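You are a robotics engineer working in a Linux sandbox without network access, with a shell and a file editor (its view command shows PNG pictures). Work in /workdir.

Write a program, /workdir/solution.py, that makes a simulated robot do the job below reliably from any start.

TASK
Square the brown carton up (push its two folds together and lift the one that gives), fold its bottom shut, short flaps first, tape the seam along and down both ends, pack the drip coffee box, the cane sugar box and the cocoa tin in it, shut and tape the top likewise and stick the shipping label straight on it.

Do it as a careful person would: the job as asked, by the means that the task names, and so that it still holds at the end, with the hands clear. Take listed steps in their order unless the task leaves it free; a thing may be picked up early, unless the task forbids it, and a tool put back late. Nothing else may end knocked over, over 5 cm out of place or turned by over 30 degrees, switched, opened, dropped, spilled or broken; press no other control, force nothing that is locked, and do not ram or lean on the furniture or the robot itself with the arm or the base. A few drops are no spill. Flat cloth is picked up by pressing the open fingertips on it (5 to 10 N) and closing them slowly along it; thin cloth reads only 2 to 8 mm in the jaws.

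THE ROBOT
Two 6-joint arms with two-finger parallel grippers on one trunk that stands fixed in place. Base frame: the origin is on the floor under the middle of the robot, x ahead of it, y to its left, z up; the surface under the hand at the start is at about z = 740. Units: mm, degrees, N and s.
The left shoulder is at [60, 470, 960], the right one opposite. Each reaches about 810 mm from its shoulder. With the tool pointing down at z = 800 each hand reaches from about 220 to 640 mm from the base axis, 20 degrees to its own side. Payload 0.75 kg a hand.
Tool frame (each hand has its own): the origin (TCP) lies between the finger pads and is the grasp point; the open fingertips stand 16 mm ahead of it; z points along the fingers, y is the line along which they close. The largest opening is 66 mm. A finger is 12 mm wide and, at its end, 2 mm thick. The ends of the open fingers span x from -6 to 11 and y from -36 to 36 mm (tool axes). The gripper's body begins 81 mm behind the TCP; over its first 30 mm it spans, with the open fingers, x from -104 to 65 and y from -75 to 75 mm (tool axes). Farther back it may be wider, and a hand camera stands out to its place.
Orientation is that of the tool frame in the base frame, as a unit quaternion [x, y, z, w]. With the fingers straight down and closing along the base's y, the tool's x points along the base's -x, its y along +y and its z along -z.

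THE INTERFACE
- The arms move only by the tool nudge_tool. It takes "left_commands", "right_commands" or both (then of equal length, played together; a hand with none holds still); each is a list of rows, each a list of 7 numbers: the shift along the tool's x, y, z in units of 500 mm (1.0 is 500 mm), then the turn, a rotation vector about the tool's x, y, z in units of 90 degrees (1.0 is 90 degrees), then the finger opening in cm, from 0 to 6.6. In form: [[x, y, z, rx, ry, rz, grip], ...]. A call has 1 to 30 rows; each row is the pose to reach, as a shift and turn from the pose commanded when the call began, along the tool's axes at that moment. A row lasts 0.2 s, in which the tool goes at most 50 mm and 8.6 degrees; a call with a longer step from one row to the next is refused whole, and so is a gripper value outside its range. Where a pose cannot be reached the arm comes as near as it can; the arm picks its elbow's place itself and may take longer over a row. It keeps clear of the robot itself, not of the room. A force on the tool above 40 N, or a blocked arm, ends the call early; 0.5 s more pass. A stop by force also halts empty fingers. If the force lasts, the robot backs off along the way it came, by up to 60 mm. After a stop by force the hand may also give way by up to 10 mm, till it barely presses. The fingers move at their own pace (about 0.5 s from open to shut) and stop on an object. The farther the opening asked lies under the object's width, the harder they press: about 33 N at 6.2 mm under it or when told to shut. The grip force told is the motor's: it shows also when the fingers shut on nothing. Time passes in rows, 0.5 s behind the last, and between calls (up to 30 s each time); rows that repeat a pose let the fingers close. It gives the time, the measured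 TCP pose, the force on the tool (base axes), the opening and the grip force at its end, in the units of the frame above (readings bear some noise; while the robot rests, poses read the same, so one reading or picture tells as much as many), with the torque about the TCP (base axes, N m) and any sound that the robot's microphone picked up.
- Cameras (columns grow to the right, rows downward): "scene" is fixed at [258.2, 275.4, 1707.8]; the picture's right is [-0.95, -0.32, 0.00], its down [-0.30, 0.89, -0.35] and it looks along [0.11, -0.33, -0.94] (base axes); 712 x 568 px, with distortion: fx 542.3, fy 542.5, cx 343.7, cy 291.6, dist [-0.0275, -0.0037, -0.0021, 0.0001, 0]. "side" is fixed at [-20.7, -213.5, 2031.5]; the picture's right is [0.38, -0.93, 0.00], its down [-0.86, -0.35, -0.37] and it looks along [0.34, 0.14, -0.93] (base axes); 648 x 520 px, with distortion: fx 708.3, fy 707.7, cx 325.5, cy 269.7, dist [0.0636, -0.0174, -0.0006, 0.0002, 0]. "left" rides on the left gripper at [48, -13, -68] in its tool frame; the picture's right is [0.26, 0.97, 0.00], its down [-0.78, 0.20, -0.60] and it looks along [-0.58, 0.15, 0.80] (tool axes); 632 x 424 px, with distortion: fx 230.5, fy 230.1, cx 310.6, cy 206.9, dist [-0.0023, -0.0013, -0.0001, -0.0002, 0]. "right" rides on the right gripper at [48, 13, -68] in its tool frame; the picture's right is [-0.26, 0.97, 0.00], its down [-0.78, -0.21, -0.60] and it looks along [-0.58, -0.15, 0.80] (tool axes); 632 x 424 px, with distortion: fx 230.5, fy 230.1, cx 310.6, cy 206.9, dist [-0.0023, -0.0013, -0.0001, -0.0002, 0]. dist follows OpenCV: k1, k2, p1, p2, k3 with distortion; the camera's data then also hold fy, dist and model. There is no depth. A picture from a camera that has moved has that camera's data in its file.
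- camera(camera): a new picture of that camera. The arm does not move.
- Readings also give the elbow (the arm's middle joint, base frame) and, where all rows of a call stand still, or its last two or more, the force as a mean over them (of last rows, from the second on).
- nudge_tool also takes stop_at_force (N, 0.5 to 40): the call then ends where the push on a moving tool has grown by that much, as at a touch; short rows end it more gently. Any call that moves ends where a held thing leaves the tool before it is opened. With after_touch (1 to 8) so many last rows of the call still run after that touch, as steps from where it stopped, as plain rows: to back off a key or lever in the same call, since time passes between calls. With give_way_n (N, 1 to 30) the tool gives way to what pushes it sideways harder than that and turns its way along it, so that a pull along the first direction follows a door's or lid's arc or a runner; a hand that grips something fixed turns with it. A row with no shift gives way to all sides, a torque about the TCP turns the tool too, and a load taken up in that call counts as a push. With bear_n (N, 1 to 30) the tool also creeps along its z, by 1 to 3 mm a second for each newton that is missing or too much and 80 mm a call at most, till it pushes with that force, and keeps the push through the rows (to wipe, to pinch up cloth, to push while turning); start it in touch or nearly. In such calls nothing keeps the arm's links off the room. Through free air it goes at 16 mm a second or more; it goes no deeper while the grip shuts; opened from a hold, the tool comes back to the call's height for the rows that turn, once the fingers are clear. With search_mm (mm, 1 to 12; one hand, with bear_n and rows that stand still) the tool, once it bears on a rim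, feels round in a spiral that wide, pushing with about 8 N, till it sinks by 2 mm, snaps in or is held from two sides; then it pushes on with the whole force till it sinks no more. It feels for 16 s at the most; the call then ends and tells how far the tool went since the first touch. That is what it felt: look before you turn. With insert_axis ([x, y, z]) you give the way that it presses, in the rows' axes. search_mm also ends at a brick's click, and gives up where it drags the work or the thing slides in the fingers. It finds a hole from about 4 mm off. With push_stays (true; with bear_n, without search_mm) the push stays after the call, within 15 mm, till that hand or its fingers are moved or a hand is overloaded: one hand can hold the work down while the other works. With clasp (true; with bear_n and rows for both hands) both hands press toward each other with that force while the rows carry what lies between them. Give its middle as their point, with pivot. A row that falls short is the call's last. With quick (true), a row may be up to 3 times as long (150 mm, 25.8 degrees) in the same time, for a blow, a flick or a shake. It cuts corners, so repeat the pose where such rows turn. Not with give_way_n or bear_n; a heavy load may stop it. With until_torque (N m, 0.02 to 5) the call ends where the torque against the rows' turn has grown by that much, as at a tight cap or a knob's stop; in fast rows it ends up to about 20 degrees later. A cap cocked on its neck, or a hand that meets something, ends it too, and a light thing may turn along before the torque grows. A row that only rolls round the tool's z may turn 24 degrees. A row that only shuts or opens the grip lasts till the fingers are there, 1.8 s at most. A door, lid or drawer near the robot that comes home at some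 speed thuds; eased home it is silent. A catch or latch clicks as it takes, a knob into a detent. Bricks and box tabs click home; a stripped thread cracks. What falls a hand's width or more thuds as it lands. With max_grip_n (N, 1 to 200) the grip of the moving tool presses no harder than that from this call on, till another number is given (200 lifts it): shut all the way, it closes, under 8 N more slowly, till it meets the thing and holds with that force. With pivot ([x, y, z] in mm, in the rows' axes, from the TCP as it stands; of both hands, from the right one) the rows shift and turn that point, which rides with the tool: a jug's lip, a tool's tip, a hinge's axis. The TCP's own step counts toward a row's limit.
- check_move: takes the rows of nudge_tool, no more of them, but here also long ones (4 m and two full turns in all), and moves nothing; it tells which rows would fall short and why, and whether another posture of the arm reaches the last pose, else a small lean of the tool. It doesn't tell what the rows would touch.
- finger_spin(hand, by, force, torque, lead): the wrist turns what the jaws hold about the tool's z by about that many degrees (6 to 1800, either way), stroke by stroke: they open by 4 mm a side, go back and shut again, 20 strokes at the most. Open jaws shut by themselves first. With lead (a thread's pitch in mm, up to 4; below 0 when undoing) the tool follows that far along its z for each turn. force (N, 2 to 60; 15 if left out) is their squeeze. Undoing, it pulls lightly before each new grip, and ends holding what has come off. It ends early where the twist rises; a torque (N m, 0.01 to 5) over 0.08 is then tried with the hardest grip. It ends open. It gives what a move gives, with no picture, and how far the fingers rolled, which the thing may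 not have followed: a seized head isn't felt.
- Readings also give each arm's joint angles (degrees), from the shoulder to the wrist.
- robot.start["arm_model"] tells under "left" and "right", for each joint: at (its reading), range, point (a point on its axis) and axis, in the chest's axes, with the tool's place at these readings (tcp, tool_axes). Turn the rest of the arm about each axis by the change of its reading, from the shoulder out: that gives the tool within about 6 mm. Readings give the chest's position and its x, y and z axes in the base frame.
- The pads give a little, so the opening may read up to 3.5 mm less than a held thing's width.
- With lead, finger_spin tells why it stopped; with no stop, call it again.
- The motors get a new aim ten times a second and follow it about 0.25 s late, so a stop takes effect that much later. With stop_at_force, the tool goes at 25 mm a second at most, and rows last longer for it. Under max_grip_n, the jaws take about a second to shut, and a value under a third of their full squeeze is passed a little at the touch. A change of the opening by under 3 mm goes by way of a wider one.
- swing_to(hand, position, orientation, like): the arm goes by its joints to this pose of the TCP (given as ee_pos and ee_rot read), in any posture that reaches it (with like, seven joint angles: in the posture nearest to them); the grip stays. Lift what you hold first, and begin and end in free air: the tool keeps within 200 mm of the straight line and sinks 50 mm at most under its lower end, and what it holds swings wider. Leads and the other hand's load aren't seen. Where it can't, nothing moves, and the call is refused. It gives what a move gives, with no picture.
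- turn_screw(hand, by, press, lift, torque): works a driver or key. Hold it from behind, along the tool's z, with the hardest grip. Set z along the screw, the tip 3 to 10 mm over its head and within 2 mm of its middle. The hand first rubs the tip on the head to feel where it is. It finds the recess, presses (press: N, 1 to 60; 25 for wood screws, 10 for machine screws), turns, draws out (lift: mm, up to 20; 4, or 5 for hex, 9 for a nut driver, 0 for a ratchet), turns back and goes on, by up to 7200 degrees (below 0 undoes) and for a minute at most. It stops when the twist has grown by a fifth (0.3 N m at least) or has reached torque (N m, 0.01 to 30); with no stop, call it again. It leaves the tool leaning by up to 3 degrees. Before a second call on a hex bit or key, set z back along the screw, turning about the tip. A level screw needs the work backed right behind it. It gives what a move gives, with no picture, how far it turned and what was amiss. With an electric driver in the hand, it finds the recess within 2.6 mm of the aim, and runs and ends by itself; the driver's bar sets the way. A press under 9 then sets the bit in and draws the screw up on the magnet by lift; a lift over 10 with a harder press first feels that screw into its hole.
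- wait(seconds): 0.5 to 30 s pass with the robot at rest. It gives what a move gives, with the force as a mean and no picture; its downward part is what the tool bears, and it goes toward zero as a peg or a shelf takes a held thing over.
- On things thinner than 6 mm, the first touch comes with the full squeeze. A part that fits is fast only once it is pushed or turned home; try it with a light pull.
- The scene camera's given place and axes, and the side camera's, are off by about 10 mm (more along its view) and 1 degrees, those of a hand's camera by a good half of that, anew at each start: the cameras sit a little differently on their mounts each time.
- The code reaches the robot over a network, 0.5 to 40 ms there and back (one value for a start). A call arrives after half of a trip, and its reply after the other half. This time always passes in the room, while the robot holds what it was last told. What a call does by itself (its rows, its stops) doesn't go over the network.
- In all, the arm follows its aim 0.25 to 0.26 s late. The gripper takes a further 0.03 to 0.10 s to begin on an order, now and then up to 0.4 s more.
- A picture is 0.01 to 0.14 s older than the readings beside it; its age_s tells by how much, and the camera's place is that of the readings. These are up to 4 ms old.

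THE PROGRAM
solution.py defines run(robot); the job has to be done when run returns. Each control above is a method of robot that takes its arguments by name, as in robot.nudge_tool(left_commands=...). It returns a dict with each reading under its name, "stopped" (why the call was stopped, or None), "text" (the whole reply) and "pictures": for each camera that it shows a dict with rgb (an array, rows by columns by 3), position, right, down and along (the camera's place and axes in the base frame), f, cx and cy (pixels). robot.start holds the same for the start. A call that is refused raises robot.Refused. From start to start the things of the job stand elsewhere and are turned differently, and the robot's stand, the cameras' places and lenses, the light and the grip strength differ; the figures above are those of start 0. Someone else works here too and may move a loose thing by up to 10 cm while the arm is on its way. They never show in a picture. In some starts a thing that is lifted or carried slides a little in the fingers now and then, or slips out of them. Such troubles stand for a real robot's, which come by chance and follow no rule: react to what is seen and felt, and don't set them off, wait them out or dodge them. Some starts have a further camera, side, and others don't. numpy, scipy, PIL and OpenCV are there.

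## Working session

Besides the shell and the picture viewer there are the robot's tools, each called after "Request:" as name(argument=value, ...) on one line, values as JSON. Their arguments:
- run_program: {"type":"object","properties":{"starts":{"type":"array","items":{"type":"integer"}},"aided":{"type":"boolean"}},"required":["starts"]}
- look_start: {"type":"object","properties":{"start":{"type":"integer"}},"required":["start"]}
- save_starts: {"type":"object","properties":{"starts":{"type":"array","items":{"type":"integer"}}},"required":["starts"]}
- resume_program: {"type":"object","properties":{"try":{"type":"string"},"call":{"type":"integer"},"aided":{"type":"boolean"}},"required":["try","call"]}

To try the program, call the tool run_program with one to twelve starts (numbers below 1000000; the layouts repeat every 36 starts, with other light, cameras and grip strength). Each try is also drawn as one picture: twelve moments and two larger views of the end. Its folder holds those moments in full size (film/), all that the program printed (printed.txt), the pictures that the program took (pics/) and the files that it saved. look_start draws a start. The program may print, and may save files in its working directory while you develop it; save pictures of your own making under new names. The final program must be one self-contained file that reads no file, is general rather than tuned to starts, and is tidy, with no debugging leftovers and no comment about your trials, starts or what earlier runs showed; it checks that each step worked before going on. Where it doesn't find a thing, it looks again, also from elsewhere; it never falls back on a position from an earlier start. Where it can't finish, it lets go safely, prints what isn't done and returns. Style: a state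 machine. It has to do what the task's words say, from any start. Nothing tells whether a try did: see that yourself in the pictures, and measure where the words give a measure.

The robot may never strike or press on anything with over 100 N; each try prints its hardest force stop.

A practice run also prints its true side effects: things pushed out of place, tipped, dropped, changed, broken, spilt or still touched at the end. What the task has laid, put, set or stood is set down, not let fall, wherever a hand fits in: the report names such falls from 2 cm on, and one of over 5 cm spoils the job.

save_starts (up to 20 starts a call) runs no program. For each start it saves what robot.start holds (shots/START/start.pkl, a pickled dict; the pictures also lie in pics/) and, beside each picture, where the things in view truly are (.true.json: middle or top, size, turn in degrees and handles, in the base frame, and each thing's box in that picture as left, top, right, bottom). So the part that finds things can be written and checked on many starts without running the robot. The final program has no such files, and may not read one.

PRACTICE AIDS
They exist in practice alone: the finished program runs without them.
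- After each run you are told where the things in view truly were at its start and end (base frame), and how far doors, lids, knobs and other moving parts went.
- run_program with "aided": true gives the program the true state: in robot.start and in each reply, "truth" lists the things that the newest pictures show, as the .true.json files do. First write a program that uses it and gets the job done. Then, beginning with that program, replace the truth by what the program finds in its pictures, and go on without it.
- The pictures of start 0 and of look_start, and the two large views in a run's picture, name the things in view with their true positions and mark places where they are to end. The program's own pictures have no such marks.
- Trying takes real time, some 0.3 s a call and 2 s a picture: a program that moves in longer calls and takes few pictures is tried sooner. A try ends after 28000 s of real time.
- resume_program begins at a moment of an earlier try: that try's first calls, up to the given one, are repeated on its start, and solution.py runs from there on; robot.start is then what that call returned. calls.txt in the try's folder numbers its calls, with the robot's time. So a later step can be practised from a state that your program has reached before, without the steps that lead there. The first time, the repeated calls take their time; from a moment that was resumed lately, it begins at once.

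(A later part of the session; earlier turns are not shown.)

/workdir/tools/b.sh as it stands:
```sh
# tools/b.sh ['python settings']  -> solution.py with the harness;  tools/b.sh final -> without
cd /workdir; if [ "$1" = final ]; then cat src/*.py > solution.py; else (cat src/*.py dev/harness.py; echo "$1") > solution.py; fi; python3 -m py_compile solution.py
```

```bash
cd /workdir && cat src/h_goods.py; sed -n 1,300p src/i_job.py
```

```text
# ------------------------------------------------------------------------------------- goods and label

# How a good is taken and put: the hand's pitch, its heading from the arm's own plane, how far it may be askew to a
# box, how far from the middle it grips, how far along from the place it comes down, and how high it carries.
Way = namedtuple("Way", "pitch swing skew off_centre slant height")
GRIP_DEPTH = 14


def carry_path(arm, good, target, way):
    """The hand's poses to take a good from above and to set it down on the target frame."""
    def at(point, heading, grip, flatter=0):
        return arm.pose(point, way.pitch - flatter, heading, 0, grip)

    def high(point, heading, grip):
        return at(point * LEVEL + way.height * Z + hold, heading, grip, ramp(way.pitch, (55, 0), (70, 14)))

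    width, hold = 2 * good.half[1], (good.top - TABLE - GRIP_DEPTH) * Z
    easy = heading_of(good.origin - arm.shoulder) + way.swing
    along = easy if good.half[0] == good.half[1] else easy + wrap(good.heading - easy, 180)
    taken, put = along + np.clip(easy - along, -way.skew, way.skew), target.heading
    here = good.at(z=TABLE) + hold + way.off_centre * toward(along)
    there, over = target.at(way.off_centre) + hold, target.at(way.off_centre + way.slant) + hold
    wide, loose = min(OPEN, width + 20 + way.skew), width + 10
    return [at(here + 120 * Z, taken, OPEN, 12), at(here + 40 * Z, taken, OPEN), at(here, taken, wide),
            at(here + 20 * Z, taken, 0), high(here, taken, 0), high(over, put, 0), at(over + 85 * Z, put, 0),
            at(over + 14 * Z, put, 0), at(there + 10 * Z, put, 0), at(there, put, 0),
            at(there + 18 * Z, put, loose), at(over + 85 * Z, put, loose), high(over, put, OPEN)]


def pick_up(hands, path, width):
    arm = hands.left
    hands.move(left=path[1].shifted(-16 * Z).opened(path[2].grip), rows=3)
    hands.move(left=path[2], step=8)
    if hands.lag(arm)[2] > 6:
        raise Setback("a finger has landed on the good")
    hands.grip(arm, 0, 5)
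    if not width - 6 < hands.gap(arm) < width + 5:
        hands.grip(arm, OPEN)
        raise Setback("the good is not in the fingers")
    arm.holding = True
    hands.move(left=path[3:6], step=25)


def set_down(hands, path, width):
    arm = hands.left
    hands.move(left=path[5:7], step=25)
    hands.move(left=path[7:10], step=10)
    arm.holding = False
    if hands.gap(arm) < width - 8:
        raise Setback("the good has slipped out")
    hands.grip(arm, width + 10)
    hands.move(left=path[10:], step=20)


LABEL_SIDE = 39   # from the seam to the label's middle


def lay_label(hands, label, top):
    """Peel the label off by its free end, lay it on the carton's top beside the seam and press it down all over."""
    left, right = hands.arms
    left.tip, right.tip = TIP, LOWER_EDGE

    def way(skew, roll):
        def pinch(point, heading, pitch, grip):
            R = turn(heading * Z) @ turn(pitch * Y) @ pitched(skew, 0, roll)
            return Pose(point - R @ TIP, R, grip, NONE)

        def at(u, z, grip):
            return pinch(label.at(u - 50, 0, LABEL_HEIGHT + z), label.heading, 20, grip)

        def over(u, z, grip=0):
            return pinch(top.at(u, LABEL_SIDE, z), top.heading, 25, grip)

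        peeling = [at(-30, 90, 30), at(-25, 25, 30), at(-20, 0, 30), at(15, 0, 30),
                   at(14, 12, 0), at(8, 30, 0), at(-10, 60, 0), at(-40, 120, 0)]
        return [*peeling, over(-44, 90), over(-40, 35)], [over(-38, 12), over(-75, 12, 14), over(-120, 80, 30)]

    def fingers(u, z, press=0, grip=0):
        return right.pose(top.at(u, LABEL_SIDE, z), 62, top.heading + 90, 0, grip, -press * Z, LOWER_EDGE)

    ways = [way(skew, roll) for skew in (0, -20, -40) for roll in (90, -90)]
    hands.rest(right)
    path = hands.enter(left, [path for path, _ in ways], ("feeder",))
    laying = next(laying for other, laying in ways if other is path)
    hands.move(left=path[1:3], step=15)
    hands.move(left=path[3], step=8)
    hands.grip(left, 0, 5)
    hands.move(left=path[4:7], step=6)
    hands.move(left=path[7:9], step=15)
    waiting = fingers(90, 90).shifted(-80 * top.v)
    hands.enter(right, [[waiting, fingers(20, 1), fingers(-45, 1)]])
    hands.move(left=path[9], right=waiting, step=8)
    hands.move(left=laying[0], step=5)
    hands.move(right=fingers(20, 30), step=30)
    hands.move(right=fingers(20, 0, 6), step=5)
    hands.grip(left, 14)
    hands.move(left=laying[1], step=5)
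    hands.move(left=laying[2])
    hands.move(right=fingers(20, 12))
    for u in (6, -8, -22, -34, -45, 32, 43):
        for v in (-18, 18):
            hands.move(right=[fingers(u, z, press).shifted(v * top.v) for z, press in ((12, 0), (2, 0), (0, 7), (0, 7))],
                       step=12)
            hands.move(right=fingers(u, 12).shifted(v * top.v))
    hands.move(right=waiting)


# ----------------------------------------------------------------------------------------------- the job

WORK_HEADING = -56
STRAIGHT, SPLAYED, FOLDED, SHUT = (0, 0, 0, 0), (-31, -31, -24, -24), (78, 78, 52, 52), (90, 90, 90, 90)
TRIES, SETBACKS = 4, 4

# Where each good goes along the carton, the hand's pitch for it, its grip off the middle and its slant coming down:
# the two boxes lie on each other in one half, the tin stands in the other half.
PACKING = {COFFEE: (-42, 85, 28, 14), SUGAR: (-42, 85, 28, 14), TIN: (55, 70, 0, -8)}

# The state to go on with after a setback; the others are simply tried again.
AFTER_SETBACK = {"square": "find_carton", "stand_up": "find_carton", "turn_over": "find_carton", "shut": "check_flaps",
                 "hold": "check_flaps", "tape": "check_tape", "pack": "check_packing", "check_label": "stick_label"}


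class Scene:
    """Where the things were last seen, and how to find them again."""

    def __init__(self, hands, eyes):
        self.hands, self.eyes = hands, eyes
        self.carton = vec(420, -150, -90)       # place and heading
        self.on_flaps, self.flaps = True, STRAIGHT
        self.outline = None                     # the carton's shape and its unknowns
        self.goods = {name: Block(430, 130, 0, *good.size[:2], TABLE + good.size[2]) for name, good in GOODS.items()}
        self.label, self.gun = Frame(520, 190, 0), Frame(620, -540, 10)

    @property
    def middle(self):
        return ON_FLAPS if self.on_flaps else ON_BOTTOM

    @property
    def creases(self):
        """The standing carton's frame at the height of the upper short flaps' creases."""
        return Frame(*self.carton, self.middle + SHORT_CREASE)

    def see_shape(self, what, shape, unknowns, height, arms):
        expected = np.r_[self.carton, unknowns]
        x = self.eyes.locate(what, lambda pictures: find(shape, expected, pictures, 280),
                             vec(*self.carton[:2], height), 410, arms, 0.7).x
        self.carton, self.outline = x[:3].copy(), (shape, x)
        return x[3:]

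    def see_flat(self):
        self.see_shape("flat carton", FLAT_CARTON, [], TABLE, [self.hands.right])
        self.hands.blocks["carton"] = Block(*self.carton, 362, 253, TABLE + 12)
        return Frame(*self.carton)

    def see_tube(self):
        """Find the opened carton; returns the angle between its walls."""
        self.hands.blocks["carton"] = Block(*self.carton, 230, 253, TABLE + 157)
        return self.see_shape("opened carton", TUBE, [90], TABLE + 80, self.hands.arms)[0]

    def see_carton(self, arms=None):
        """Find the standing carton and how its flaps lean."""
        self.block_carton()
        x = self.see_shape("carton", standing_carton(self.on_flaps), [0, *self.flaps, *[0] * 4 * self.on_flaps],
                           self.middle + 15, arms or self.hands.arms)
        self.carton[2] += x[0] / 2
        self.flaps = x[1:5]
        self.block_carton()
        return self.creases

    def block_carton(self):
        outward = FLAP * max(0, -cos_sin(min(self.flaps))[1])
        top = self.middle + LONG_CREASE + FLAP * max(cos_sin(angle)[0] for angle in self.flaps)
        self.hands.blocks["carton"] = Block(*self.carton, 2 * (OUTER_LENGTH + outward), 2 * (OUTER_WIDTH + outward), top)

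    def still_there(self):
        """Just before the hands touch the carton: see that nobody has moved it."""
        shape, x = self.outline
        sighting = find(shape, x, [self.eyes.overview()], 150)
        if sighting.quality > 0.6 and norm(sighting.x[:2] - x[:2]) > 22:
            self.carton = sighting.x[:3]
            raise Setback("the carton has been moved")

    def see_tape(self):
        """Look along the seam from both ends; returns each of the tape's spots' contrast to the card."""
        shape, x = self.outline
        contrast = np.full(len(TAPE_SPOTS), -1.0)
        for views in SEAM_VIEWS:
            for arm, view in zip(self.hands.arms, views):
                picture = self.eyes.look(arm, self.creases.at(z=-20), 370, view)
                if picture and (sighting := fit(shape, x, [picture])).quality > 0.6:
                    top = Frame(*sighting.x[:3], self.middle + 52)
                    contrast = np.maximum(contrast, tape_contrast(picture, top, sighting.nudges[0]))
            if contrast.min() > TAPE_CONTRAST:
                break
        return contrast

    def seek_good(self, name, pictures, within=350):
        """Seek a good as it lay last and, failing that, on its other side; its size is added to the unknowns."""
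        good, sightings = self.goods[name], []
        length, width, height = *2 * good.half, good.top - TABLE
        for size, doubt in (((length, width, height), 0), ((length, height, width), 0.08)):
            sighting = find(good_shape(name, size), vec(*good.origin[:2], good.heading), pictures, within)
            sightings.append(sighting._replace(x=np.r_[sighting.x, size], quality=sighting.quality - doubt))
            if sighting.quality > 0.85:
                break
        return max(sightings, key=lambda sighting: sighting.quality)

    def see_good(self, name, sighting=None, enough=0.8):
        if sighting is None or sighting.quality < enough:
            sighting = self.eyes.locate(name, lambda pictures: self.seek_good(name, pictures),
                                        self.goods[name].at(z=TABLE + 20), 280, [self.hands.left])
        self.goods[name] = self.hands.blocks[name] = Block(*sighting.x[:5], TABLE + sighting.x[5])

    def in_carton(self, name):
        """Look into the open carton: whether enough of a good's colour shows there."""
        box = self.creases
        for view in (VIEWS[3], VIEWS[0], VIEWS[4]):
            if picture := self.eyes.look(self.hands.left, box.origin, 270, view):
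                opening = picture.filled(picture.silhouette([box.place(cuboid((-100, 100), (-70, 70), (0,)))]))
                if (picture.mask(GOODS[name].colour) & opening).sum() > 0.012 * opening.sum():
                    return True
        return False

    def seek_label(self, pictures, expected, height, within, check=None):
        return max((find(rigid(colour, LABEL, height, 180), vec(*expected.origin[:2], expected.heading), pictures,
                         within, check) for colour in ("white", "light")), key=lambda sighting: sighting.quality)

    def see_label(self, picture=None):
        def seek(pictures):
            return self.seek_label(pictures, self.label, LABEL_HEIGHT, 260, on_feeder)

        if picture is None or (sighting := seek([picture])).quality < 0.8:
            sighting = self.eyes.locate("label", seek, self.label.at(z=LABEL_HEIGHT), 280, [self.hands.left])
        self.label = Frame(*sighting.x[:2], wrap(sighting.x[2], 180))
        self.hands.blocks["feeder"] = Block(*self.label.at(21)[:2], self.label.heading, 142, 120, LABEL_HEIGHT)

    def see_gun(self, picture=None):
        def seek(pictures):
            return find(LYING_GUN, vec(*self.gun.at(*GUN_HANDLE[:2])[:2], self.gun.heading), pictures, 600)

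        if picture is None or (sighting := seek([picture])).quality < 0.7:
            sighting = self.eyes.locate("tape gun", seek, self.gun.at(-170, 45, GUN_HEIGHT), 300,
                                        [self.hands.right], 0.7)
        self.gun = Frame(*Frame(*sighting.x).at(*-GUN_HANDLE[:2])[:2], sighting.x[2])
        self.hands.blocks["gun"] = Block(*self.gun.at(-141, 50)[:2], self.gun.heading, 307, 110, TABLE + 58)


class Job:
    """The state machine. Each state is a method that looks, acts, checks, and returns the name of the next state."""

    def __init__(self, robot):
        self.hands = Hands(robot)
        self.eyes = Eyes(self.hands)
        self.scene = Scene(self.hands, self.eyes)
        self.state = "calibrate"
        self.setbacks = Counter()
        self.todo = ["squaring the carton", "shutting the bottom", "taping the bottom",
                     *(f"packing the {name}" for name in GOODS), "shutting the top", "taping the top", "the label"]
        self.flat_place = self.bottom_place = self.pack_place = self.gun_way = self.in_hand = self.bare = None

    def run(self):
        while self.state:
            self.advance()
        self.clear_hands()
        if self.todo:
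            print("Not done:", ", ".join(self.todo))

    def advance(self):
        try:
            self.state = getattr(self, self.state)()
        except (Setback, self.hands.robot.Refused) as setback:
            print(f"{self.state}: {setback}")
            self.state = AFTER_SETBACK.get(self.state, self.state) if self.may_repeat(self.state) else None
            self.clear_hands()

    def may_repeat(self, what):
        self.setbacks[what, len(self.todo)] += 1
        return self.setbacks[what, len(self.todo)] < SETBACKS

    def done(self, step):
        if step in self.todo:
            self.todo.remove(step)

    @property
    def side(self):
        return "bottom" if self.scene.on_flaps else "top"

    def clear_hands(self):
        """Back out, put down what is held and go to rest, as far as that can be done."""
        hands = self.hands
        for step in (self.back_out, self.put_gun_back, self.put_good_down,
                     lambda: hands.rest(hands.left), lambda: hands.rest(hands.right)):
            try:
                step()
            except (Setback, hands.robot.Refused) as setback:
                print("clearing the hands:", setback)

    def back_out(self):
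        hands = self.hands
        for arm in hands.arms:
            arm.holding = arm.holding and hands.gap(arm) > 8
        low = [arm for arm in hands.arms if hands.clearance(arm, arm.q) < 20 or arm.holding]
        if low:
            ways = {arm: arm.goal.pushing(NONE) for arm in low}
            back = {arm: pose.shifted(-25 * pose.R[:, 2]) for arm, pose in ways.items()}
            hands.move(**{arm.name: [ways[arm], back[arm], back[arm].shifted(90 * Z)] for arm in low}, step=12)

    # ---- getting ready

    def calibrate(self):
        for arm in self.hands.arms:
            self.hands.rest(arm)
        self.scene.see_flat()
        self.hands.rest(self.hands.right)
        self.scene.carton = self.eyes.calibrate(self.scene.carton)
        return "survey"

    def survey(self):
        """Find the other things, and choose places for the work that keep clear of the feeder and the gun."""
        scene = self.scene
        picture = self.eyes.look(self.hands.left, vec(440, 150, TABLE), 430, VIEWS[0])
        for name in GOODS:
            scene.see_good(name, scene.seek_good(name, [picture]))
        scene.see_label(picture)
        self.eyes.look(self.hands.left, vec(400, 300, TABLE), 400, VIEWS[3])
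        scene.see_gun()
        self.flat_place = self.free_place(385, -115, 100, (-85, -75, -95), [(0, 430, 310), (-10, 640, 190)])
        self.bottom_place = self.free_place(378, -55, 60, (WORK_HEADING,), [(0, 290, 230)])
        self.pack_place = self.free_place(375, -15, 35, (WORK_HEADING,), [(0, 270, 210)])
        return "clear_table"

    def free_place(self, x, y, leeway, headings, footprints):
        """A place near x, y where the footprints (shift along, length, width) are free."""
        def merit(place):
            blocks = [Block(*Frame(*place).at(u)[:2], place[2], length, width) for u, length, width in footprints]
            gap = min(block.gap(self.hands.blocks[name]) for block in blocks for name in ("feeder", "gun"))
            return 5 * min(gap, 0) - math.hypot(1.5 * (place[0] - x), place[1] - y) - abs(place[2] - headings[0])

        places = itertools.product(range(x - 30, x + 31, 10), range(y + 40, y - leeway - 1, -10), headings)
        return vec(*max(places, key=merit))

    def spare_room(self, good):
        """How far a good lies from where the carton and the left hand will be, and within that arm's easy reach."""
        flat = Frame(*self.flat_place)
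        zones = [Block(*self.flat_place, 420, 300), Block(*flat.at(-230)[:2], flat.heading, 150, 190)]
        for place in (self.bottom_place, self.pack_place):
            zones.append(Block(*Frame(*place).at(-90)[:2], place[2], 400, 190))
        flaps = min(Block(*self.pack_place, *size).beside(good.origin) for size in ((300, 150), (210, 220)))
        return min(flaps - 125, 585 - norm((good.origin - self.hands.left.shoulder) * LEVEL), *map(good.gap, zones))

    def clear_table(self):
        """Move a good that is in the way to a bare spot at the left."""
        goods, shoulder = self.scene.goods, self.hands.left.shoulder
        in_the_way = [name for name in GOODS if self.spare_room(goods[name]) < -5]
        if not in_the_way:
            return "lay_out"
        self.park(min(in_the_way, key=lambda name: norm(goods[name].origin - shoulder)))
        return "clear_table"

    def bare_spot(self, name):
        good, shoulder = self.scene.goods[name], self.hands.left.shoulder
        others = [block for other, block in self.hands.blocks.items() if other != name]

        def merit(spot):
            room = min(12, spot.samples()[:, 0].min() - 270, *(spot.gap(other) - 28 for other in others))
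            if room < -40:
                return room
            bare = self.eyes.bare[spot.beside(self.eyes.cells) < 12].mean()
            askew = abs(spot.heading - heading_of(spot.origin - shoulder))
            return min(room, self.spare_room(spot)) + 30 * bare + (spot.origin[1] - .3 * spot.origin[0] - askew) / 100

        places = itertools.product(range(300, 580, 20), range(210, 420, 20), (-90, -45, 0))
        return max((Block(*place, *2 * good.half, good.top) for place in places), key=merit)

    def park(self, name):
        scene, spot = self.scene, self.bare_spot(name)
        swings = (0, 35, -35, 70, -70) if name == TIN else (0, 180)
        ways = [Way(pitch, swing, skew, 0, 0, TABLE + 105)
                for skew in (0, 18) for pitch in (85, 70, 55, 42, 35) for swing in swings]
        self.carry(name, ways, lambda: Frame(*spot.origin[:2], spot.heading, TABLE))
        scene.goods[name] = self.hands.blocks[name] = spot
        scene.see_good(name, scene.seek_good(name, [self.eyes.snap(self.hands.left)], 60), 0.6)

    def carry(self, name, ways, target, look_at_target=None):
        """Reach for a good, look at it from close by, take it and set it down on the frame that target() gives."""
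        hands, scene, arm = self.hands, self.scene, self.hands.left
        arm.tip = TIP
        for _ in range(TRIES):
            before = scene.goods[name]
            paths = [carry_path(arm, before, target(), way) for way in ways]
            path = hands.enter(arm, paths, ("carton", name))
            way = next(way for way, other in zip(ways, paths) if other is path)
            hands.move(left=path[1], step=25)
            sighting = scene.seek_good(name, [self.eyes.snap(arm)], 130)
            if sighting.quality > 0.5 and norm(sighting.x[:2] - before.origin[:2]) < 15:
                scene.see_good(name, sighting, 0.5)
                break
            hands.move(left=path[0], step=25)
            scene.see_good(name, sighting)
        else:
            raise Setback(f"the {name} does not stay where it was seen")
        good = scene.goods[name]
        way = way._replace(swing=wrap(heading_of(path[1].R[:, 1]) - 90 - heading_of(good.origin - arm.shoulder))
                           if not way.skew else way.swing)
        self.in_hand = name
        pick_up(hands, carry_path(arm, good, target(), way), 2 * good.half[1])
        del hands.blocks[name]
```

```bash
cd /workdir && sed -n 301,600p src/i_job.py; cat dev/harness.py
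```

```text
        if look_at_target:
            look_at_target()
        set_down(hands, carry_path(arm, good, target(), way), 2 * good.half[1])

    def put_good_down(self):
        """Set a good that is still in the left hand down on a bare spot."""
        hands, arm = self.hands, self.hands.left
        if arm.holding:
            spot = self.bare_spot(self.in_hand)
            pitch = -math.degrees(math.asin(arm.goal.R[2, 2]))
            path = carry_path(arm, spot, Frame(*spot.origin[:2], spot.heading, TABLE), Way(pitch, 0, 0, 0, 0, TABLE + 202))
            hands.move(left=arm.goal.shifted(max(0, path[5].p[2] - arm.goal.p[2]) * Z))
            set_down(hands, path, 2 * spot.half[1])
            self.scene.goods[self.in_hand] = hands.blocks[self.in_hand] = spot

    def lay_out(self):
        """Drag the flat carton to where both hands reach its folds."""
        self.hands.rest(self.hands.left)
        for _ in range(TRIES):
            flat = self.scene.see_flat()
            miss = self.scene.carton - self.flat_place
            if norm(miss[:2]) < 18 and abs(miss[2]) < 7:
                return "square"
            slide(self.hands, flat, Frame(*self.flat_place), TABLE + 10)
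        raise Setback("the flat carton does not go to its place")

    # ---- squaring and standing up

    def square(self):
        flat = Frame(*self.scene.carton)
        crease = spring_open(self.hands, flat, self.scene.still_there)
        self.scene.carton = vec(*flat.at(-63)[:2], flat.heading)
        bend_over(self.hands, crease, flat.heading, 14)
        return "stand_up"

    def stand_up(self):
        """Turn the squared carton onto its top flaps."""
        angle = self.scene.see_tube()
        tube = Frame(*self.scene.carton)
        if angle < 80:
            bend_over(self.hands, tube.at(105, 0, TABLE + 2.5), tube.heading, angle)
            raise Setback("the carton had sprung back")
        self.done("squaring the carton")
        start, end = tube.at(75 * cos_sin(angle)[0])[:2], self.bottom_place
        keys = [(*start, TABLE + 88, tube.heading, 0, 21), (*start, TABLE + 183, tube.heading, 0, 7),
                (*(start + end[:2]) / 2, TABLE + 175, (tube.heading + end[2]) / 2, -45, 0),
                (*end[:2], ON_FLAPS + 50, end[2], -90, 3.5), (*end[:2], ON_FLAPS - 1, end[2], -90, 7)]
        clasp_and_carry(self.hands, [(keys, (45,)), (keys, (-45,))], self.scene.still_there)
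        self.scene.carton, self.scene.flaps = end.copy(), STRAIGHT
        return "shut"

    def find_carton(self):
        """See how the carton lies after a setback, and go on from there."""
        scene, taped = self.scene, "shutting the bottom" not in self.todo
        guesses = [("turn_over", standing_carton(True), [0, *SHUT, *STRAIGHT])] if taped else [
            ("lay_out", FLAT_CARTON, []), ("stand_up", TUBE, [90]), ("stand_up", TUBE, [50]),
            ("shut", standing_carton(True), [0] * 9)]

        def seek(pictures):
            found = [find(shape, np.r_[scene.carton, rest], pictures, 280) for _, shape, rest in guesses]
            k = max(range(len(found)), key=lambda k: found[k].quality)
            return found[k]._replace(x=np.r_[k, found[k].x][[1, 2, 3, 0, *range(4, len(found[k].x) + 1)]])

        self.hands.blocks["carton"] = Block(*scene.carton, 330, 330, TABLE + (180 if taped else 255))
        x = self.eyes.locate("carton", seek, vec(*scene.carton[:2], TABLE + 80), 430, self.hands.arms, 0.75).x
        state, shape, _ = guesses[int(x[3])]
        scene.carton, scene.outline = x[:3], (shape, np.delete(x, 3))
        if taped and scene.see_tape()[3:-3].max() < 2 * TAPE_CONTRAST:
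            scene.on_flaps, scene.flaps = False, STRAIGHT
            return "splay"
        return state

    def at_work_place(self):
        """Look at the standing carton, and carry it back to its place if it has strayed."""
        scene, place = self.scene, self.bottom_place if self.scene.on_flaps else self.pack_place
        for _ in range(2):
            box = scene.see_carton()
            if norm(scene.carton[:2] - place[:2]) < 40 and abs(scene.carton[2] - place[2]) < 15:
                break
            keys = [(*pose[:2], scene.middle + z, pose[2], 0, 25)
                    for pose, z in ((scene.carton, 0), (scene.carton, 15), (place, 15), (place, -1))]
            clasp_and_carry(self.hands, [(keys, (0, 180))], scene.still_there)
            scene.carton = place.copy()
        else:
            box = scene.see_carton()
        return box

    # ---- shutting and taping

    def shut(self):
        box = self.at_work_place()
        fold_flaps(self.hands, box, self.scene.flaps, 114 if self.scene.on_flaps else 104, self.scene.still_there)
        self.scene.flaps = FOLDED
        return "check_flaps"

    def check_flaps(self):
        """The long flaps have to lie over the short ones; if not, they are opened and folded again."""
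        self.at_work_place()
        long_flaps = self.scene.flaps[2:]
        if min(long_flaps) > 25:
            self.bare = np.ones(len(TAPE_SPOTS), bool)
            return "hold"
        if not self.may_repeat("folding"):
            return None
        return "splay" if max(long_flaps) > 8 else "shut"

    def hold(self):
        hands, scene = self.hands, self.scene
        hold_shut(hands, scene.creases)
        scene.flaps = SHUT
        scene.see_carton([hands.right])
        if hands.tip(hands.left)[2] > scene.creases.origin[2] + 19:
            raise Setback("the flaps do not go down")
        self.done(f"shutting the {self.side}")
        return "tape"

    def take_gun(self):
        """Returns the grip on it."""
        hands, scene, arm = self.hands, self.scene, self.hands.right

        def approach():
            lifts = [gun_lift(scene.gun, twist, x) for twist in (0, 7, 14, 21, 28) for x in (520, 545)]
            return hands.enter(arm, [[lift[0].shifted(130 * Z).opened(OPEN), lift[0].shifted(30 * Z).opened(46), *lift]
                                     for lift in lifts], ("gun",))

        arm.tip = TIP
        for _ in range(TRIES):
            approach()
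            before = scene.gun.origin
            scene.see_gun(self.eyes.snap(arm))
            if norm(scene.gun.origin - before) < 20:
                break
        _, above, *lift = approach()
        hands.move(right=above)
        hands.move(right=lift[0].shifted(-11 * Z).opened(above.grip), step=6)
        if hands.tip(arm)[2] > TABLE + 15:
            raise Setback("a finger has landed on the gun")
        lift = [pose.shifted((hands.tip(arm)[2] - TABLE) * Z) for pose in lift]
        hands.move(right=lift[0].opened(above.grip), rows=3)
        hands.grip(arm, 0, 5)
        if not 16 < hands.gap(arm) < 30:
            hands.grip(arm, OPEN)
            raise Setback("the gun's handle is not in the fingers")
        arm.holding, self.gun_way = True, lift
        hands.move(right=lift[1], step=15)
        grip = shifted_grip(GUN_GRIP, measure_grip(self.eyes, GUN_GRIP, vec(8, 4, 1, 2)))
        hands.move(right=lift[2:-2])
        bear_gun(arm, GUN_GRIP)
        hands.move(right=lift[-2:], step=15)
        return grip

    def put_gun_back(self):
        hands, arm = self.hands, self.hands.right
        if arm.holding:
            way = self.gun_way[::-1]
            if arm.goal.p[1] > -300:
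                hands.move(right=Pose(vec(arm.goal.p[0] + 100, -300, 1080), pitched(30, 0), 0, NONE), step=30)
            hands.move(right=way[0], step=30)
            hands.move(right=way[1], step=15)
            arm.load, arm.tip = None, TIP
            hands.move(right=way[2:], step=15)
            arm.holding = False
            hands.grip(arm, 46)
            hands.move(right=arm.goal.shifted(130 * Z), step=30)
        arm.load = None

    def tape(self):
        hands = self.hands
        strip = TapeRun(self.eyes, self.scene.creases, self.take_gun(), self.bare)
        strip.up_the_end()
        strip.along_the_seam()
        strip.down_the_end()
        hands.move(left=hands.left.goal.pushing(NONE).shifted(70 * Z))
        hands.rest(hands.left)
        self.put_gun_back()
        return "check_tape"

    def check_tape(self):
        """Tape again while there are gaps."""
        self.at_work_place()
        if min(self.scene.flaps[2:]) < 75:
            return "check_flaps" if self.may_repeat("taping") else None
        contrast = self.scene.see_tape()
        self.bare = (contrast >= 0) & (contrast < TAPE_CONTRAST)
        if not self.bare.any():
            self.done(f"taping the {self.side}")
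        elif self.may_repeat("taping"):
            return "hold"
        elif self.bare.sum() > 3:
            return None
        return "turn_over" if self.scene.on_flaps else "stick_label"

    # ---- packing

    def turn_over(self):
        scene = self.scene
        (*start, heading), end = scene.carton, self.pack_place
        near_feeder = Block(*end[:2], -65, 230, 320).gap(self.hands.blocks["feeder"]) < 0
        high, rolls = ON_FLAPS + (110 if near_feeder else 55), (0, 20, -20, 45, -45, 135, -135, 160, -160, 180)
        clasp_and_carry(self.hands, [
            ([(*start, ON_FLAPS, heading, 0, pitch), (*(start + end[:2]) / 2, high, -65, 0, 10),
              (*end[:2], high, -65, way, 10), (*end[:2], ON_BOTTOM + 1, end[2], way, 25)], rolls)
            for way in (180, -180) for pitch in (15, 28)], scene.still_there)
        scene.carton, scene.on_flaps, scene.flaps = end.copy(), False, STRAIGHT
        return "splay"

    @property
    def unpacked(self):
        return [name for name in GOODS if f"packing the {name}" in self.todo]

    def splay(self):
        box = self.at_work_place()
        splay_flaps(self.hands, box, self.scene.flaps, self.scene.still_there)
        self.scene.flaps = SPLAYED
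        return "pack" if self.unpacked and not self.scene.on_flaps else "shut"

    def pack(self):
        scene, name = self.scene, self.unpacked[0]
        u, pitch, off_centre, slant = PACKING[name]
        floor = 7 + (scene.goods[COFFEE].top if name == SUGAR else TABLE)
        if self.spare_room(scene.goods[name]) < -25:
            self.park(name)
        swings = (0, 35, -35, 70, -70) if name == TIN else (0, 180)
        self.carry(name, [Way(pitch, swing, 0, off_centre, slant, TABLE + 202) for swing in swings],
                   lambda: Frame(*scene.creases.at(u)[:2], scene.carton[2], floor),
                   lambda: scene.see_carton([self.hands.right]))
        return "check_packing"

    def check_packing(self):
        name = self.unpacked[0]
        self.hands.rest(self.hands.right)
        if self.scene.in_carton(name):
            self.hands.blocks.pop(name, None)
            self.done(f"packing the {name}")
        else:
            self.scene.see_good(name)
            if not self.may_repeat("packing"):
                return None
        return "pack" if self.unpacked else "shut"

    # ---- the label

    def stick_label(self):
        top = Frame(*self.scene.carton, ON_BOTTOM + 52.5)
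        self.scene.see_label()
        lay_label(self.hands, self.scene.label, top)
        return "check_label"

    def check_label(self):
        scene = self.scene
        box = scene.see_carton()
        meant = Frame(*box.at(0, LABEL_SIDE)[:2], box.heading)
        x = self.eyes.locate("label on the carton", lambda pictures: scene.seek_label(pictures, meant, ON_BOTTOM + 53, 70),
                             meant.at(z=ON_BOTTOM + 53), 260, [self.hands.left], 0.7).x
        if abs(x[2] - box.heading) < 8:
            self.done("the label")
        return None


def run(robot):
    Job(robot).run()


# ======== development harness (not part of the final program)
import os, pickle, builtins, time, traceback
np.set_printoptions(precision=1, suppress=True, linewidth=200)
_out = open('out.txt', 'a', buffering=1) if 'runs' in os.getcwd() else None
def log(*a, **k): builtins.print(*a, file=_out, **k)
def print(*a, **k): log('!!', *a, **k); _out and builtins.print(*a, **k)
class Spy:
    def __init__(s, robot, n=0):
        s.r, s.n, s.start, s.Refused, s.T, s.now, s.log, s.t = robot, n, robot.start, robot.Refused, {}, {}, [], 0; s.note(robot.start)
    def note(s, r):
        t = r.get('truth') or []; s.now = {x['name']: x for x in (t['things'] if isinstance(t, dict) else t)}
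        for k, x in s.now.items():
            if k in s.T and 'centre' in x and (k == 'brown carton' or 'carton' not in k) and (d := norm(vec(*x['centre']) - s.T[k]['centre'])) > 25 and min(norm(vec(*r.get(a + '_ee_pos', (0, 0, 0))) - x['centre']) for a in ('left', 'right')) > (60 if 'gun' not in k and 'carton' not in k else 230) and 'left_ee_pos' in r: log(f'  MOVED {s.n}', k, np.round(s.T[k]['centre']), '->', np.round(x['centre']))
        s.T.update(s.now); s.t = r.get('time', s.t)
    def __getattr__(s, name):
        if name.startswith('__'): raise AttributeError(name)
        def call(**k):
            s.n += 1
            try: r = getattr(s.r, name)(**k)
            except s.Refused as e: log(f'  REFUSED {s.n}', str(e)[:150]); raise
            s.note(r); s.log.append((s.n, name, {k: v for k, v in r.items() if k != 'pictures'}))
            for l in r['text'].split('\n'):
                if 'out of reach' in l: log(f'  SHORT {s.n}', l[:5], l[50:190])
                if l.startswith('stopped'): log(f'  STOP {s.n}', l[8:100])
                if l.startswith('heard') and re.sub('rip|snap|[, ]', '', l[6:]): log(f'  SOUND {s.n}', l[6:80])
            return r
        return call
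SPY = JOB = None
def flapstate():
    return ' '.join(f"{''.join(w[0] for w in n.split()[2:])}={t['now']:.0f}" for n, t in sorted(SPY.now.items()) if 'now' in t and 'carton' in n and abs(t['now']) > 2.5 and abs(t['now'] - 90) > 1.5 and 'back wall' not in n and 'right wall' not in n)
def true_carton():
    T = SPY.T
    try:
        p, q = vec(*T['brown carton back wall']['pivot']), vec(*T['brown carton left wall']['pivot']); u = unit(p - q)
        v = unit(q - vec(*T['brown carton left wall']['centre']) - 1.75 * u); return np.r_[(p + q) / 2 - 75 * v, heading_of(u)]
    except KeyError: return np.zeros(4)
def hook(owner, name):
    def deco(f):
        old = owner[name] if isinstance(owner, dict) else getattr(owner, name)
        def new(*a, **k): return f(old, *a, **k)
        owner.__setitem__(name, new) if isinstance(owner, dict) else setattr(owner, name, new)
    return deco
@hook(Hands, 'move')
def _(old, s, left=None, right=None, **k):
    try: old(s, left, right, **k)
    finally:
        log(f'   m{SPY.n}', *[f"{a.name[0]} {s.tip(a).round().astype(int)} e{s.lag(a).round().astype(int)} F{np.round(s.reading[a.name+'_contact_force']).astype(int)} g{s.gap(a):.0f}" + (f" D{d:.0f}" if (d := norm(a.order.p - s.reading[a.name+'_ee_pos'])) > 45 else '')
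                            for a, p in zip(s.arms, (left, right)) if p is not None], flapstate())
@hook(Hands, 'enter')
def _(old, s, arm, paths, touching=('carton',)):
    p = s.plan(arm, paths, touching); log(f'  enter {SPY.n} {arm.name} room {p.room:.0f} option', [k for k, x in enumerate(paths) if x is p.path], None if p.q is None else p.q.round().astype(int))
    return old(s, arm, paths, touching)
PICS = []
@hook(Eyes, 'shoot')
def _(old, s, camera):
    r = old(s, camera); r[0]['n'] = SPY.n; return r
@hook(Picture, '__init__')
def _(old, s, shot, *a): old(s, shot, *a); s.n = shot.get('n', 0); PICS.append((s.n, s.p, s.R))
@hook(Picture, 'remounted')
def _(old, s, *a): old(s, *a); PICS.append((s.n, s.p, s.R)); return s
def overlay(shape, r, pictures):
    for k, p in enumerate(pictures):
        f = f'see_{p.n:04d}.jpg'; im = cv2.imread(f) if os.path.exists(f) else np.clip(p.rgb - 4, 0, 255).astype('u1')[..., ::-1].copy()
        for q in p.silhouette(shape.hulls(r.x), None if r.nudges is None else r.nudges[k]):
            cv2.polylines(im, [(np.clip(q, -2000, 2000) * 16).round().astype('i4')], True, (0, 255, 0) if r.quality > .6 else (0, 0, 255), 1, cv2.LINE_AA, 4)
        cv2.imwrite(f, im)
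@hook(globals(), 'find')
def _(old, shape, expected, pictures, *a):
    t = time.process_time(); r = old(shape, expected, pictures, *a); overlay(shape, r, pictures)
    log(f'  find {[p.n for p in pictures]} {shape.colour} q {r.quality:.2f}', r.x, f'{time.process_time() - t:.1f}s'); return r
@hook(globals(), 'fit')
def _(old, shape, guess, pictures, cov=None):
    r = old(shape, guess, pictures, cov)
    if cov is not None or shape.spread[0] < 10: overlay(shape, r, pictures); log(f'  fit {[p.n for p in pictures]} q {r.quality:.2f}', r.x)
    return r
@hook(Eyes, 'calibrate')
def _(old, s, flat):
    x = old(s, flat)
    for a in s.hands.arms: log('  cal', a.name, a.zero, a.mount)
    return x
@hook(Scene, 'see_flat')
def _(old, s, *a):
    r = old(s, *a); t = SPY.T.get('brown carton back wall')
    if t: u = unit((vec(*t['pivot']) - SPY.T['brown carton left wall']['pivot']) * LEVEL); log('  = flat', s.carton, 'err', s.carton - np.r_[(t['pivot'] - 180 * u)[:2], heading_of(u)])
    return r
@hook(Scene, 'see_carton')
def _(old, s, *a):
    r = old(s, *a); t = true_carton(); log('  = carton', s.carton, 'flaps', np.round(s.flaps).astype(int), *(['err', s.carton[:2] - t[:2], '%.1f' % wrap(s.carton[2] - t[3], 180), 'z %.0f' % t[2], flapstate()] if SPY.T else [])); return r
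@hook(Scene, 'see_good')
def _(old, s, name, *a):
    old(s, name, *a); t = SPY.T.get(name); g = s.goods[name]
    if t: log('  =', name, g.origin[:2], 'err', g.origin[:2] - t['centre'][:2], '%.0f' % wrap(g.heading - t['yaw'], 1 if 'tin' in name else 180))
@hook(Scene, 'see_label')
def _(old, s, *a):
    old(s, *a); t = SPY.T.get('shipping label'); g = s.label
    if t: log('  = label', g.origin[:2], 'err', g.origin[:2] - t['centre'][:2], '%.1f' % wrap(g.heading - t['yaw'] - 90, 180))
@hook(Scene, 'see_gun')
def _(old, s, *a):
    old(s, *a); t = SPY.T.get('red tape gun'); g = s.gun
    if t: log('  = gun', g.origin[:2], 'err', (g.at(-197, 33) - Frame(*t['centre'][:2], t['yaw']).at(141.5 - 197, 33 - 50.5))[:2], '%.1f' % wrap(g.heading - t['yaw']))
def true_roller(s):
    g = SPY.now.get('red tape gun')
    if not g: return ''
    from scipy.optimize import least_squares
    c, h = vec(*g['centre']), vec(*g['handles'][0]); G0 = s.hands.where(s.arm).R @ GUN_GRIP[1].T
    G = turn(least_squares(lambda x: np.r_[c + turn(x) @ G0 @ vec(-93.3, -17.2, 0) - h, 100 * ((turn(x) @ G0)[:, 2] @ G0[:, 1])], np.zeros(3)).x) @ G0
    t = true_carton(); u = toward(s.box.heading + wrap(t[3] - s.box.heading, 180)); o = c + G @ vec(141.5, -50.5, 0) - t[:3] - 52 * Z
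    return 'true %.0f %.0f v %.0f psi %.0f' % (-o @ u, o[2], o @ np.cross(Z, u), math.degrees(math.atan2(-G[2, 0], G[:, 0] @ u)))
@hook(TapeRun, 'go')
def _(old, s, *keys, **k):
    n = len(s.hands.sounds); r = old(s, *keys, **k); log(f'   t{SPY.n}', true_roller(s), 'est %.0f %.0f' % tuple(s.place), 'want', *np.round(s.key).astype(int), 'gap %.1f' % s.hands.gap(s.arm), *s.hands.sounds[n:]); return r
@hook(Scene, 'see_tape')
def _(old, s):
    r = old(s); log('  = tape', *(f'{100 * x:.0f}' for x in r)); return r
@hook(Scene, 'in_carton')
def _(old, s, name):
    r = old(s, name); t = SPY.T.get(name); b = s.creases; c = true_carton(); log('  = in carton', name, r, *([np.round([(t['centre'] - c[:3]) @ b.u, (t['centre'] - c[:3]) @ b.v, t['centre'][2]]), 'yaw %.0f' % wrap(t['yaw'] - c[3], 180)] if t else [])); return r
@hook(globals(), 'measure_grip')
def _(old, eyes, grip, spread):
    r = old(eyes, grip, spread); GRIPS.append((SPY.n, grip, r, eyes.hands.where(eyes.hands.right)[:2], SPY.now.get('red tape gun'))); return r
GRIPS = []
@hook(Job, 'advance')
def _(old, s):
    robot, s.hands.robot = s.hands.robot, None
    pickle.dump((plain(s), SPY.T), open(f'state_{SPY.n}.pkl', 'wb')); s.hands.robot = robot
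    log(f'# {SPY.n} {s.state} t={SPY.t:.0f} real={time.time() - T0:.0f}')
    if s.state in STOP: s.state = None; s.todo = []; return
    old(s)
def plain(o, seen=None):
    """classes of this file by name, so that a later version can load them"""
    if isinstance(o, tuple) and hasattr(o, '_fields'): return ('@nt', type(o).__name__, [plain(x) for x in o])
    if isinstance(o, Eyes): return ('@eyes', o.bare, o.slack is CAMERA_SLACK, o.scene_mount)
    if isinstance(o, Hands): return ('@hands', [plain(a) for a in o.arms], plain(o.blocks), {k: v for k, v in o.reading.items() if k != 'pictures'})
    if isinstance(o, (Job, Arm, Frame)): return ('@', type(o).__name__, plain(o.__dict__))
    if isinstance(o, Scene): return {k: plain(v) for k, v in o.__dict__.items() if k not in ('hands', 'eyes', 'outline')} | dict(outline=o.outline and o.outline[1])
    if isinstance(o, Counter): return o
    if isinstance(o, dict): return {k: plain(v) for k, v in o.items()}
    if isinstance(o, list): return [plain(x) for x in o]
    return o
def revive(o):
    if isinstance(o, tuple) and o and isinstance(o[0], str) and o[0] == '@nt': return globals()[o[1]](*map(revive, o[2]))
    if isinstance(o, tuple) and o and isinstance(o[0], str) and o[0] == '@': x = object.__new__(globals()[o[1]]); x.__dict__.update(revive(o[2])); return x
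    if isinstance(o, Counter): return o
    if isinstance(o, dict): return {k: revive(v) for k, v in o.items()}
    if isinstance(o, list): return [revive(x) for x in o]
    return o
STOP = (); RESUME = None; STATE = None; T0 = time.time()
def run(robot):
    global SPY, JOB
    SPY = Spy(robot, RESUME[1] if RESUME else 0); JOB = job = Job(SPY)
    if RESUME:
        d, T = pickle.load(open(f'/workdir/runs/{RESUME[0]}/state_{RESUME[1]}.pkl', 'rb')); d = d[2]; h, e = d.pop('hands'), d.pop('eyes'); SPY.T = {**T, **SPY.T}
        job.scene.__dict__.update(revive(d.pop('scene'))); job.__dict__.update(revive(d)); job.eyes.bare = e[1]; job.eyes.scene_mount = e[3]; x = job.scene.outline; job.scene.outline = None if x is None else ({3: FLAT_CARTON, 4: TUBE, 8: standing_carton(False), 12: standing_carton(True)}[len(x)], x); job.eyes.slack = CAMERA_SLACK if e[2] else LOOSE_CAMERA_SLACK
        for a, b in zip(job.hands.arms, revive(h[1])): a.__dict__.update(b.__dict__)
        job.hands.blocks = revive(h[2]); job.hands.reading = {**h[3], **job.hands.reading}; job.state = STATE or job.state; job.setbacks.clear()
    try: job.run()
    except Exception: log(traceback.format_exc()); raise
    finally: log(f'# {SPY.n} end t={SPY.t:.0f} real={time.time() - T0:.0f}'); pickle.dump((SPY.log, PICS), open('log.pkl', 'wb')); pickle.dump(GRIPS, open('grips.pkl', 'wb'))
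```

```bash
cd /workdir && tools/b.sh && cat tools/o.sh && nproc
```

```text
# tools/o.sh RUN [from-state-call] [to]  : out.txt between calls
awk -v a=${2:-0} -v b=${3:-99999} '{if(match($0,/^(# |   [mt])[0-9]+/)){s=substr($0,RSTART,RLENGTH);gsub(/[^0-9]/,"",s);n=s+0} if(n>=a&&n<=b)print}' /workdir/runs/$1/out.txt | sed -E 's/\[ +/[/g; s/ +/ /g; s/ \]/]/g' | cut -c1-${W:-160}
2
```

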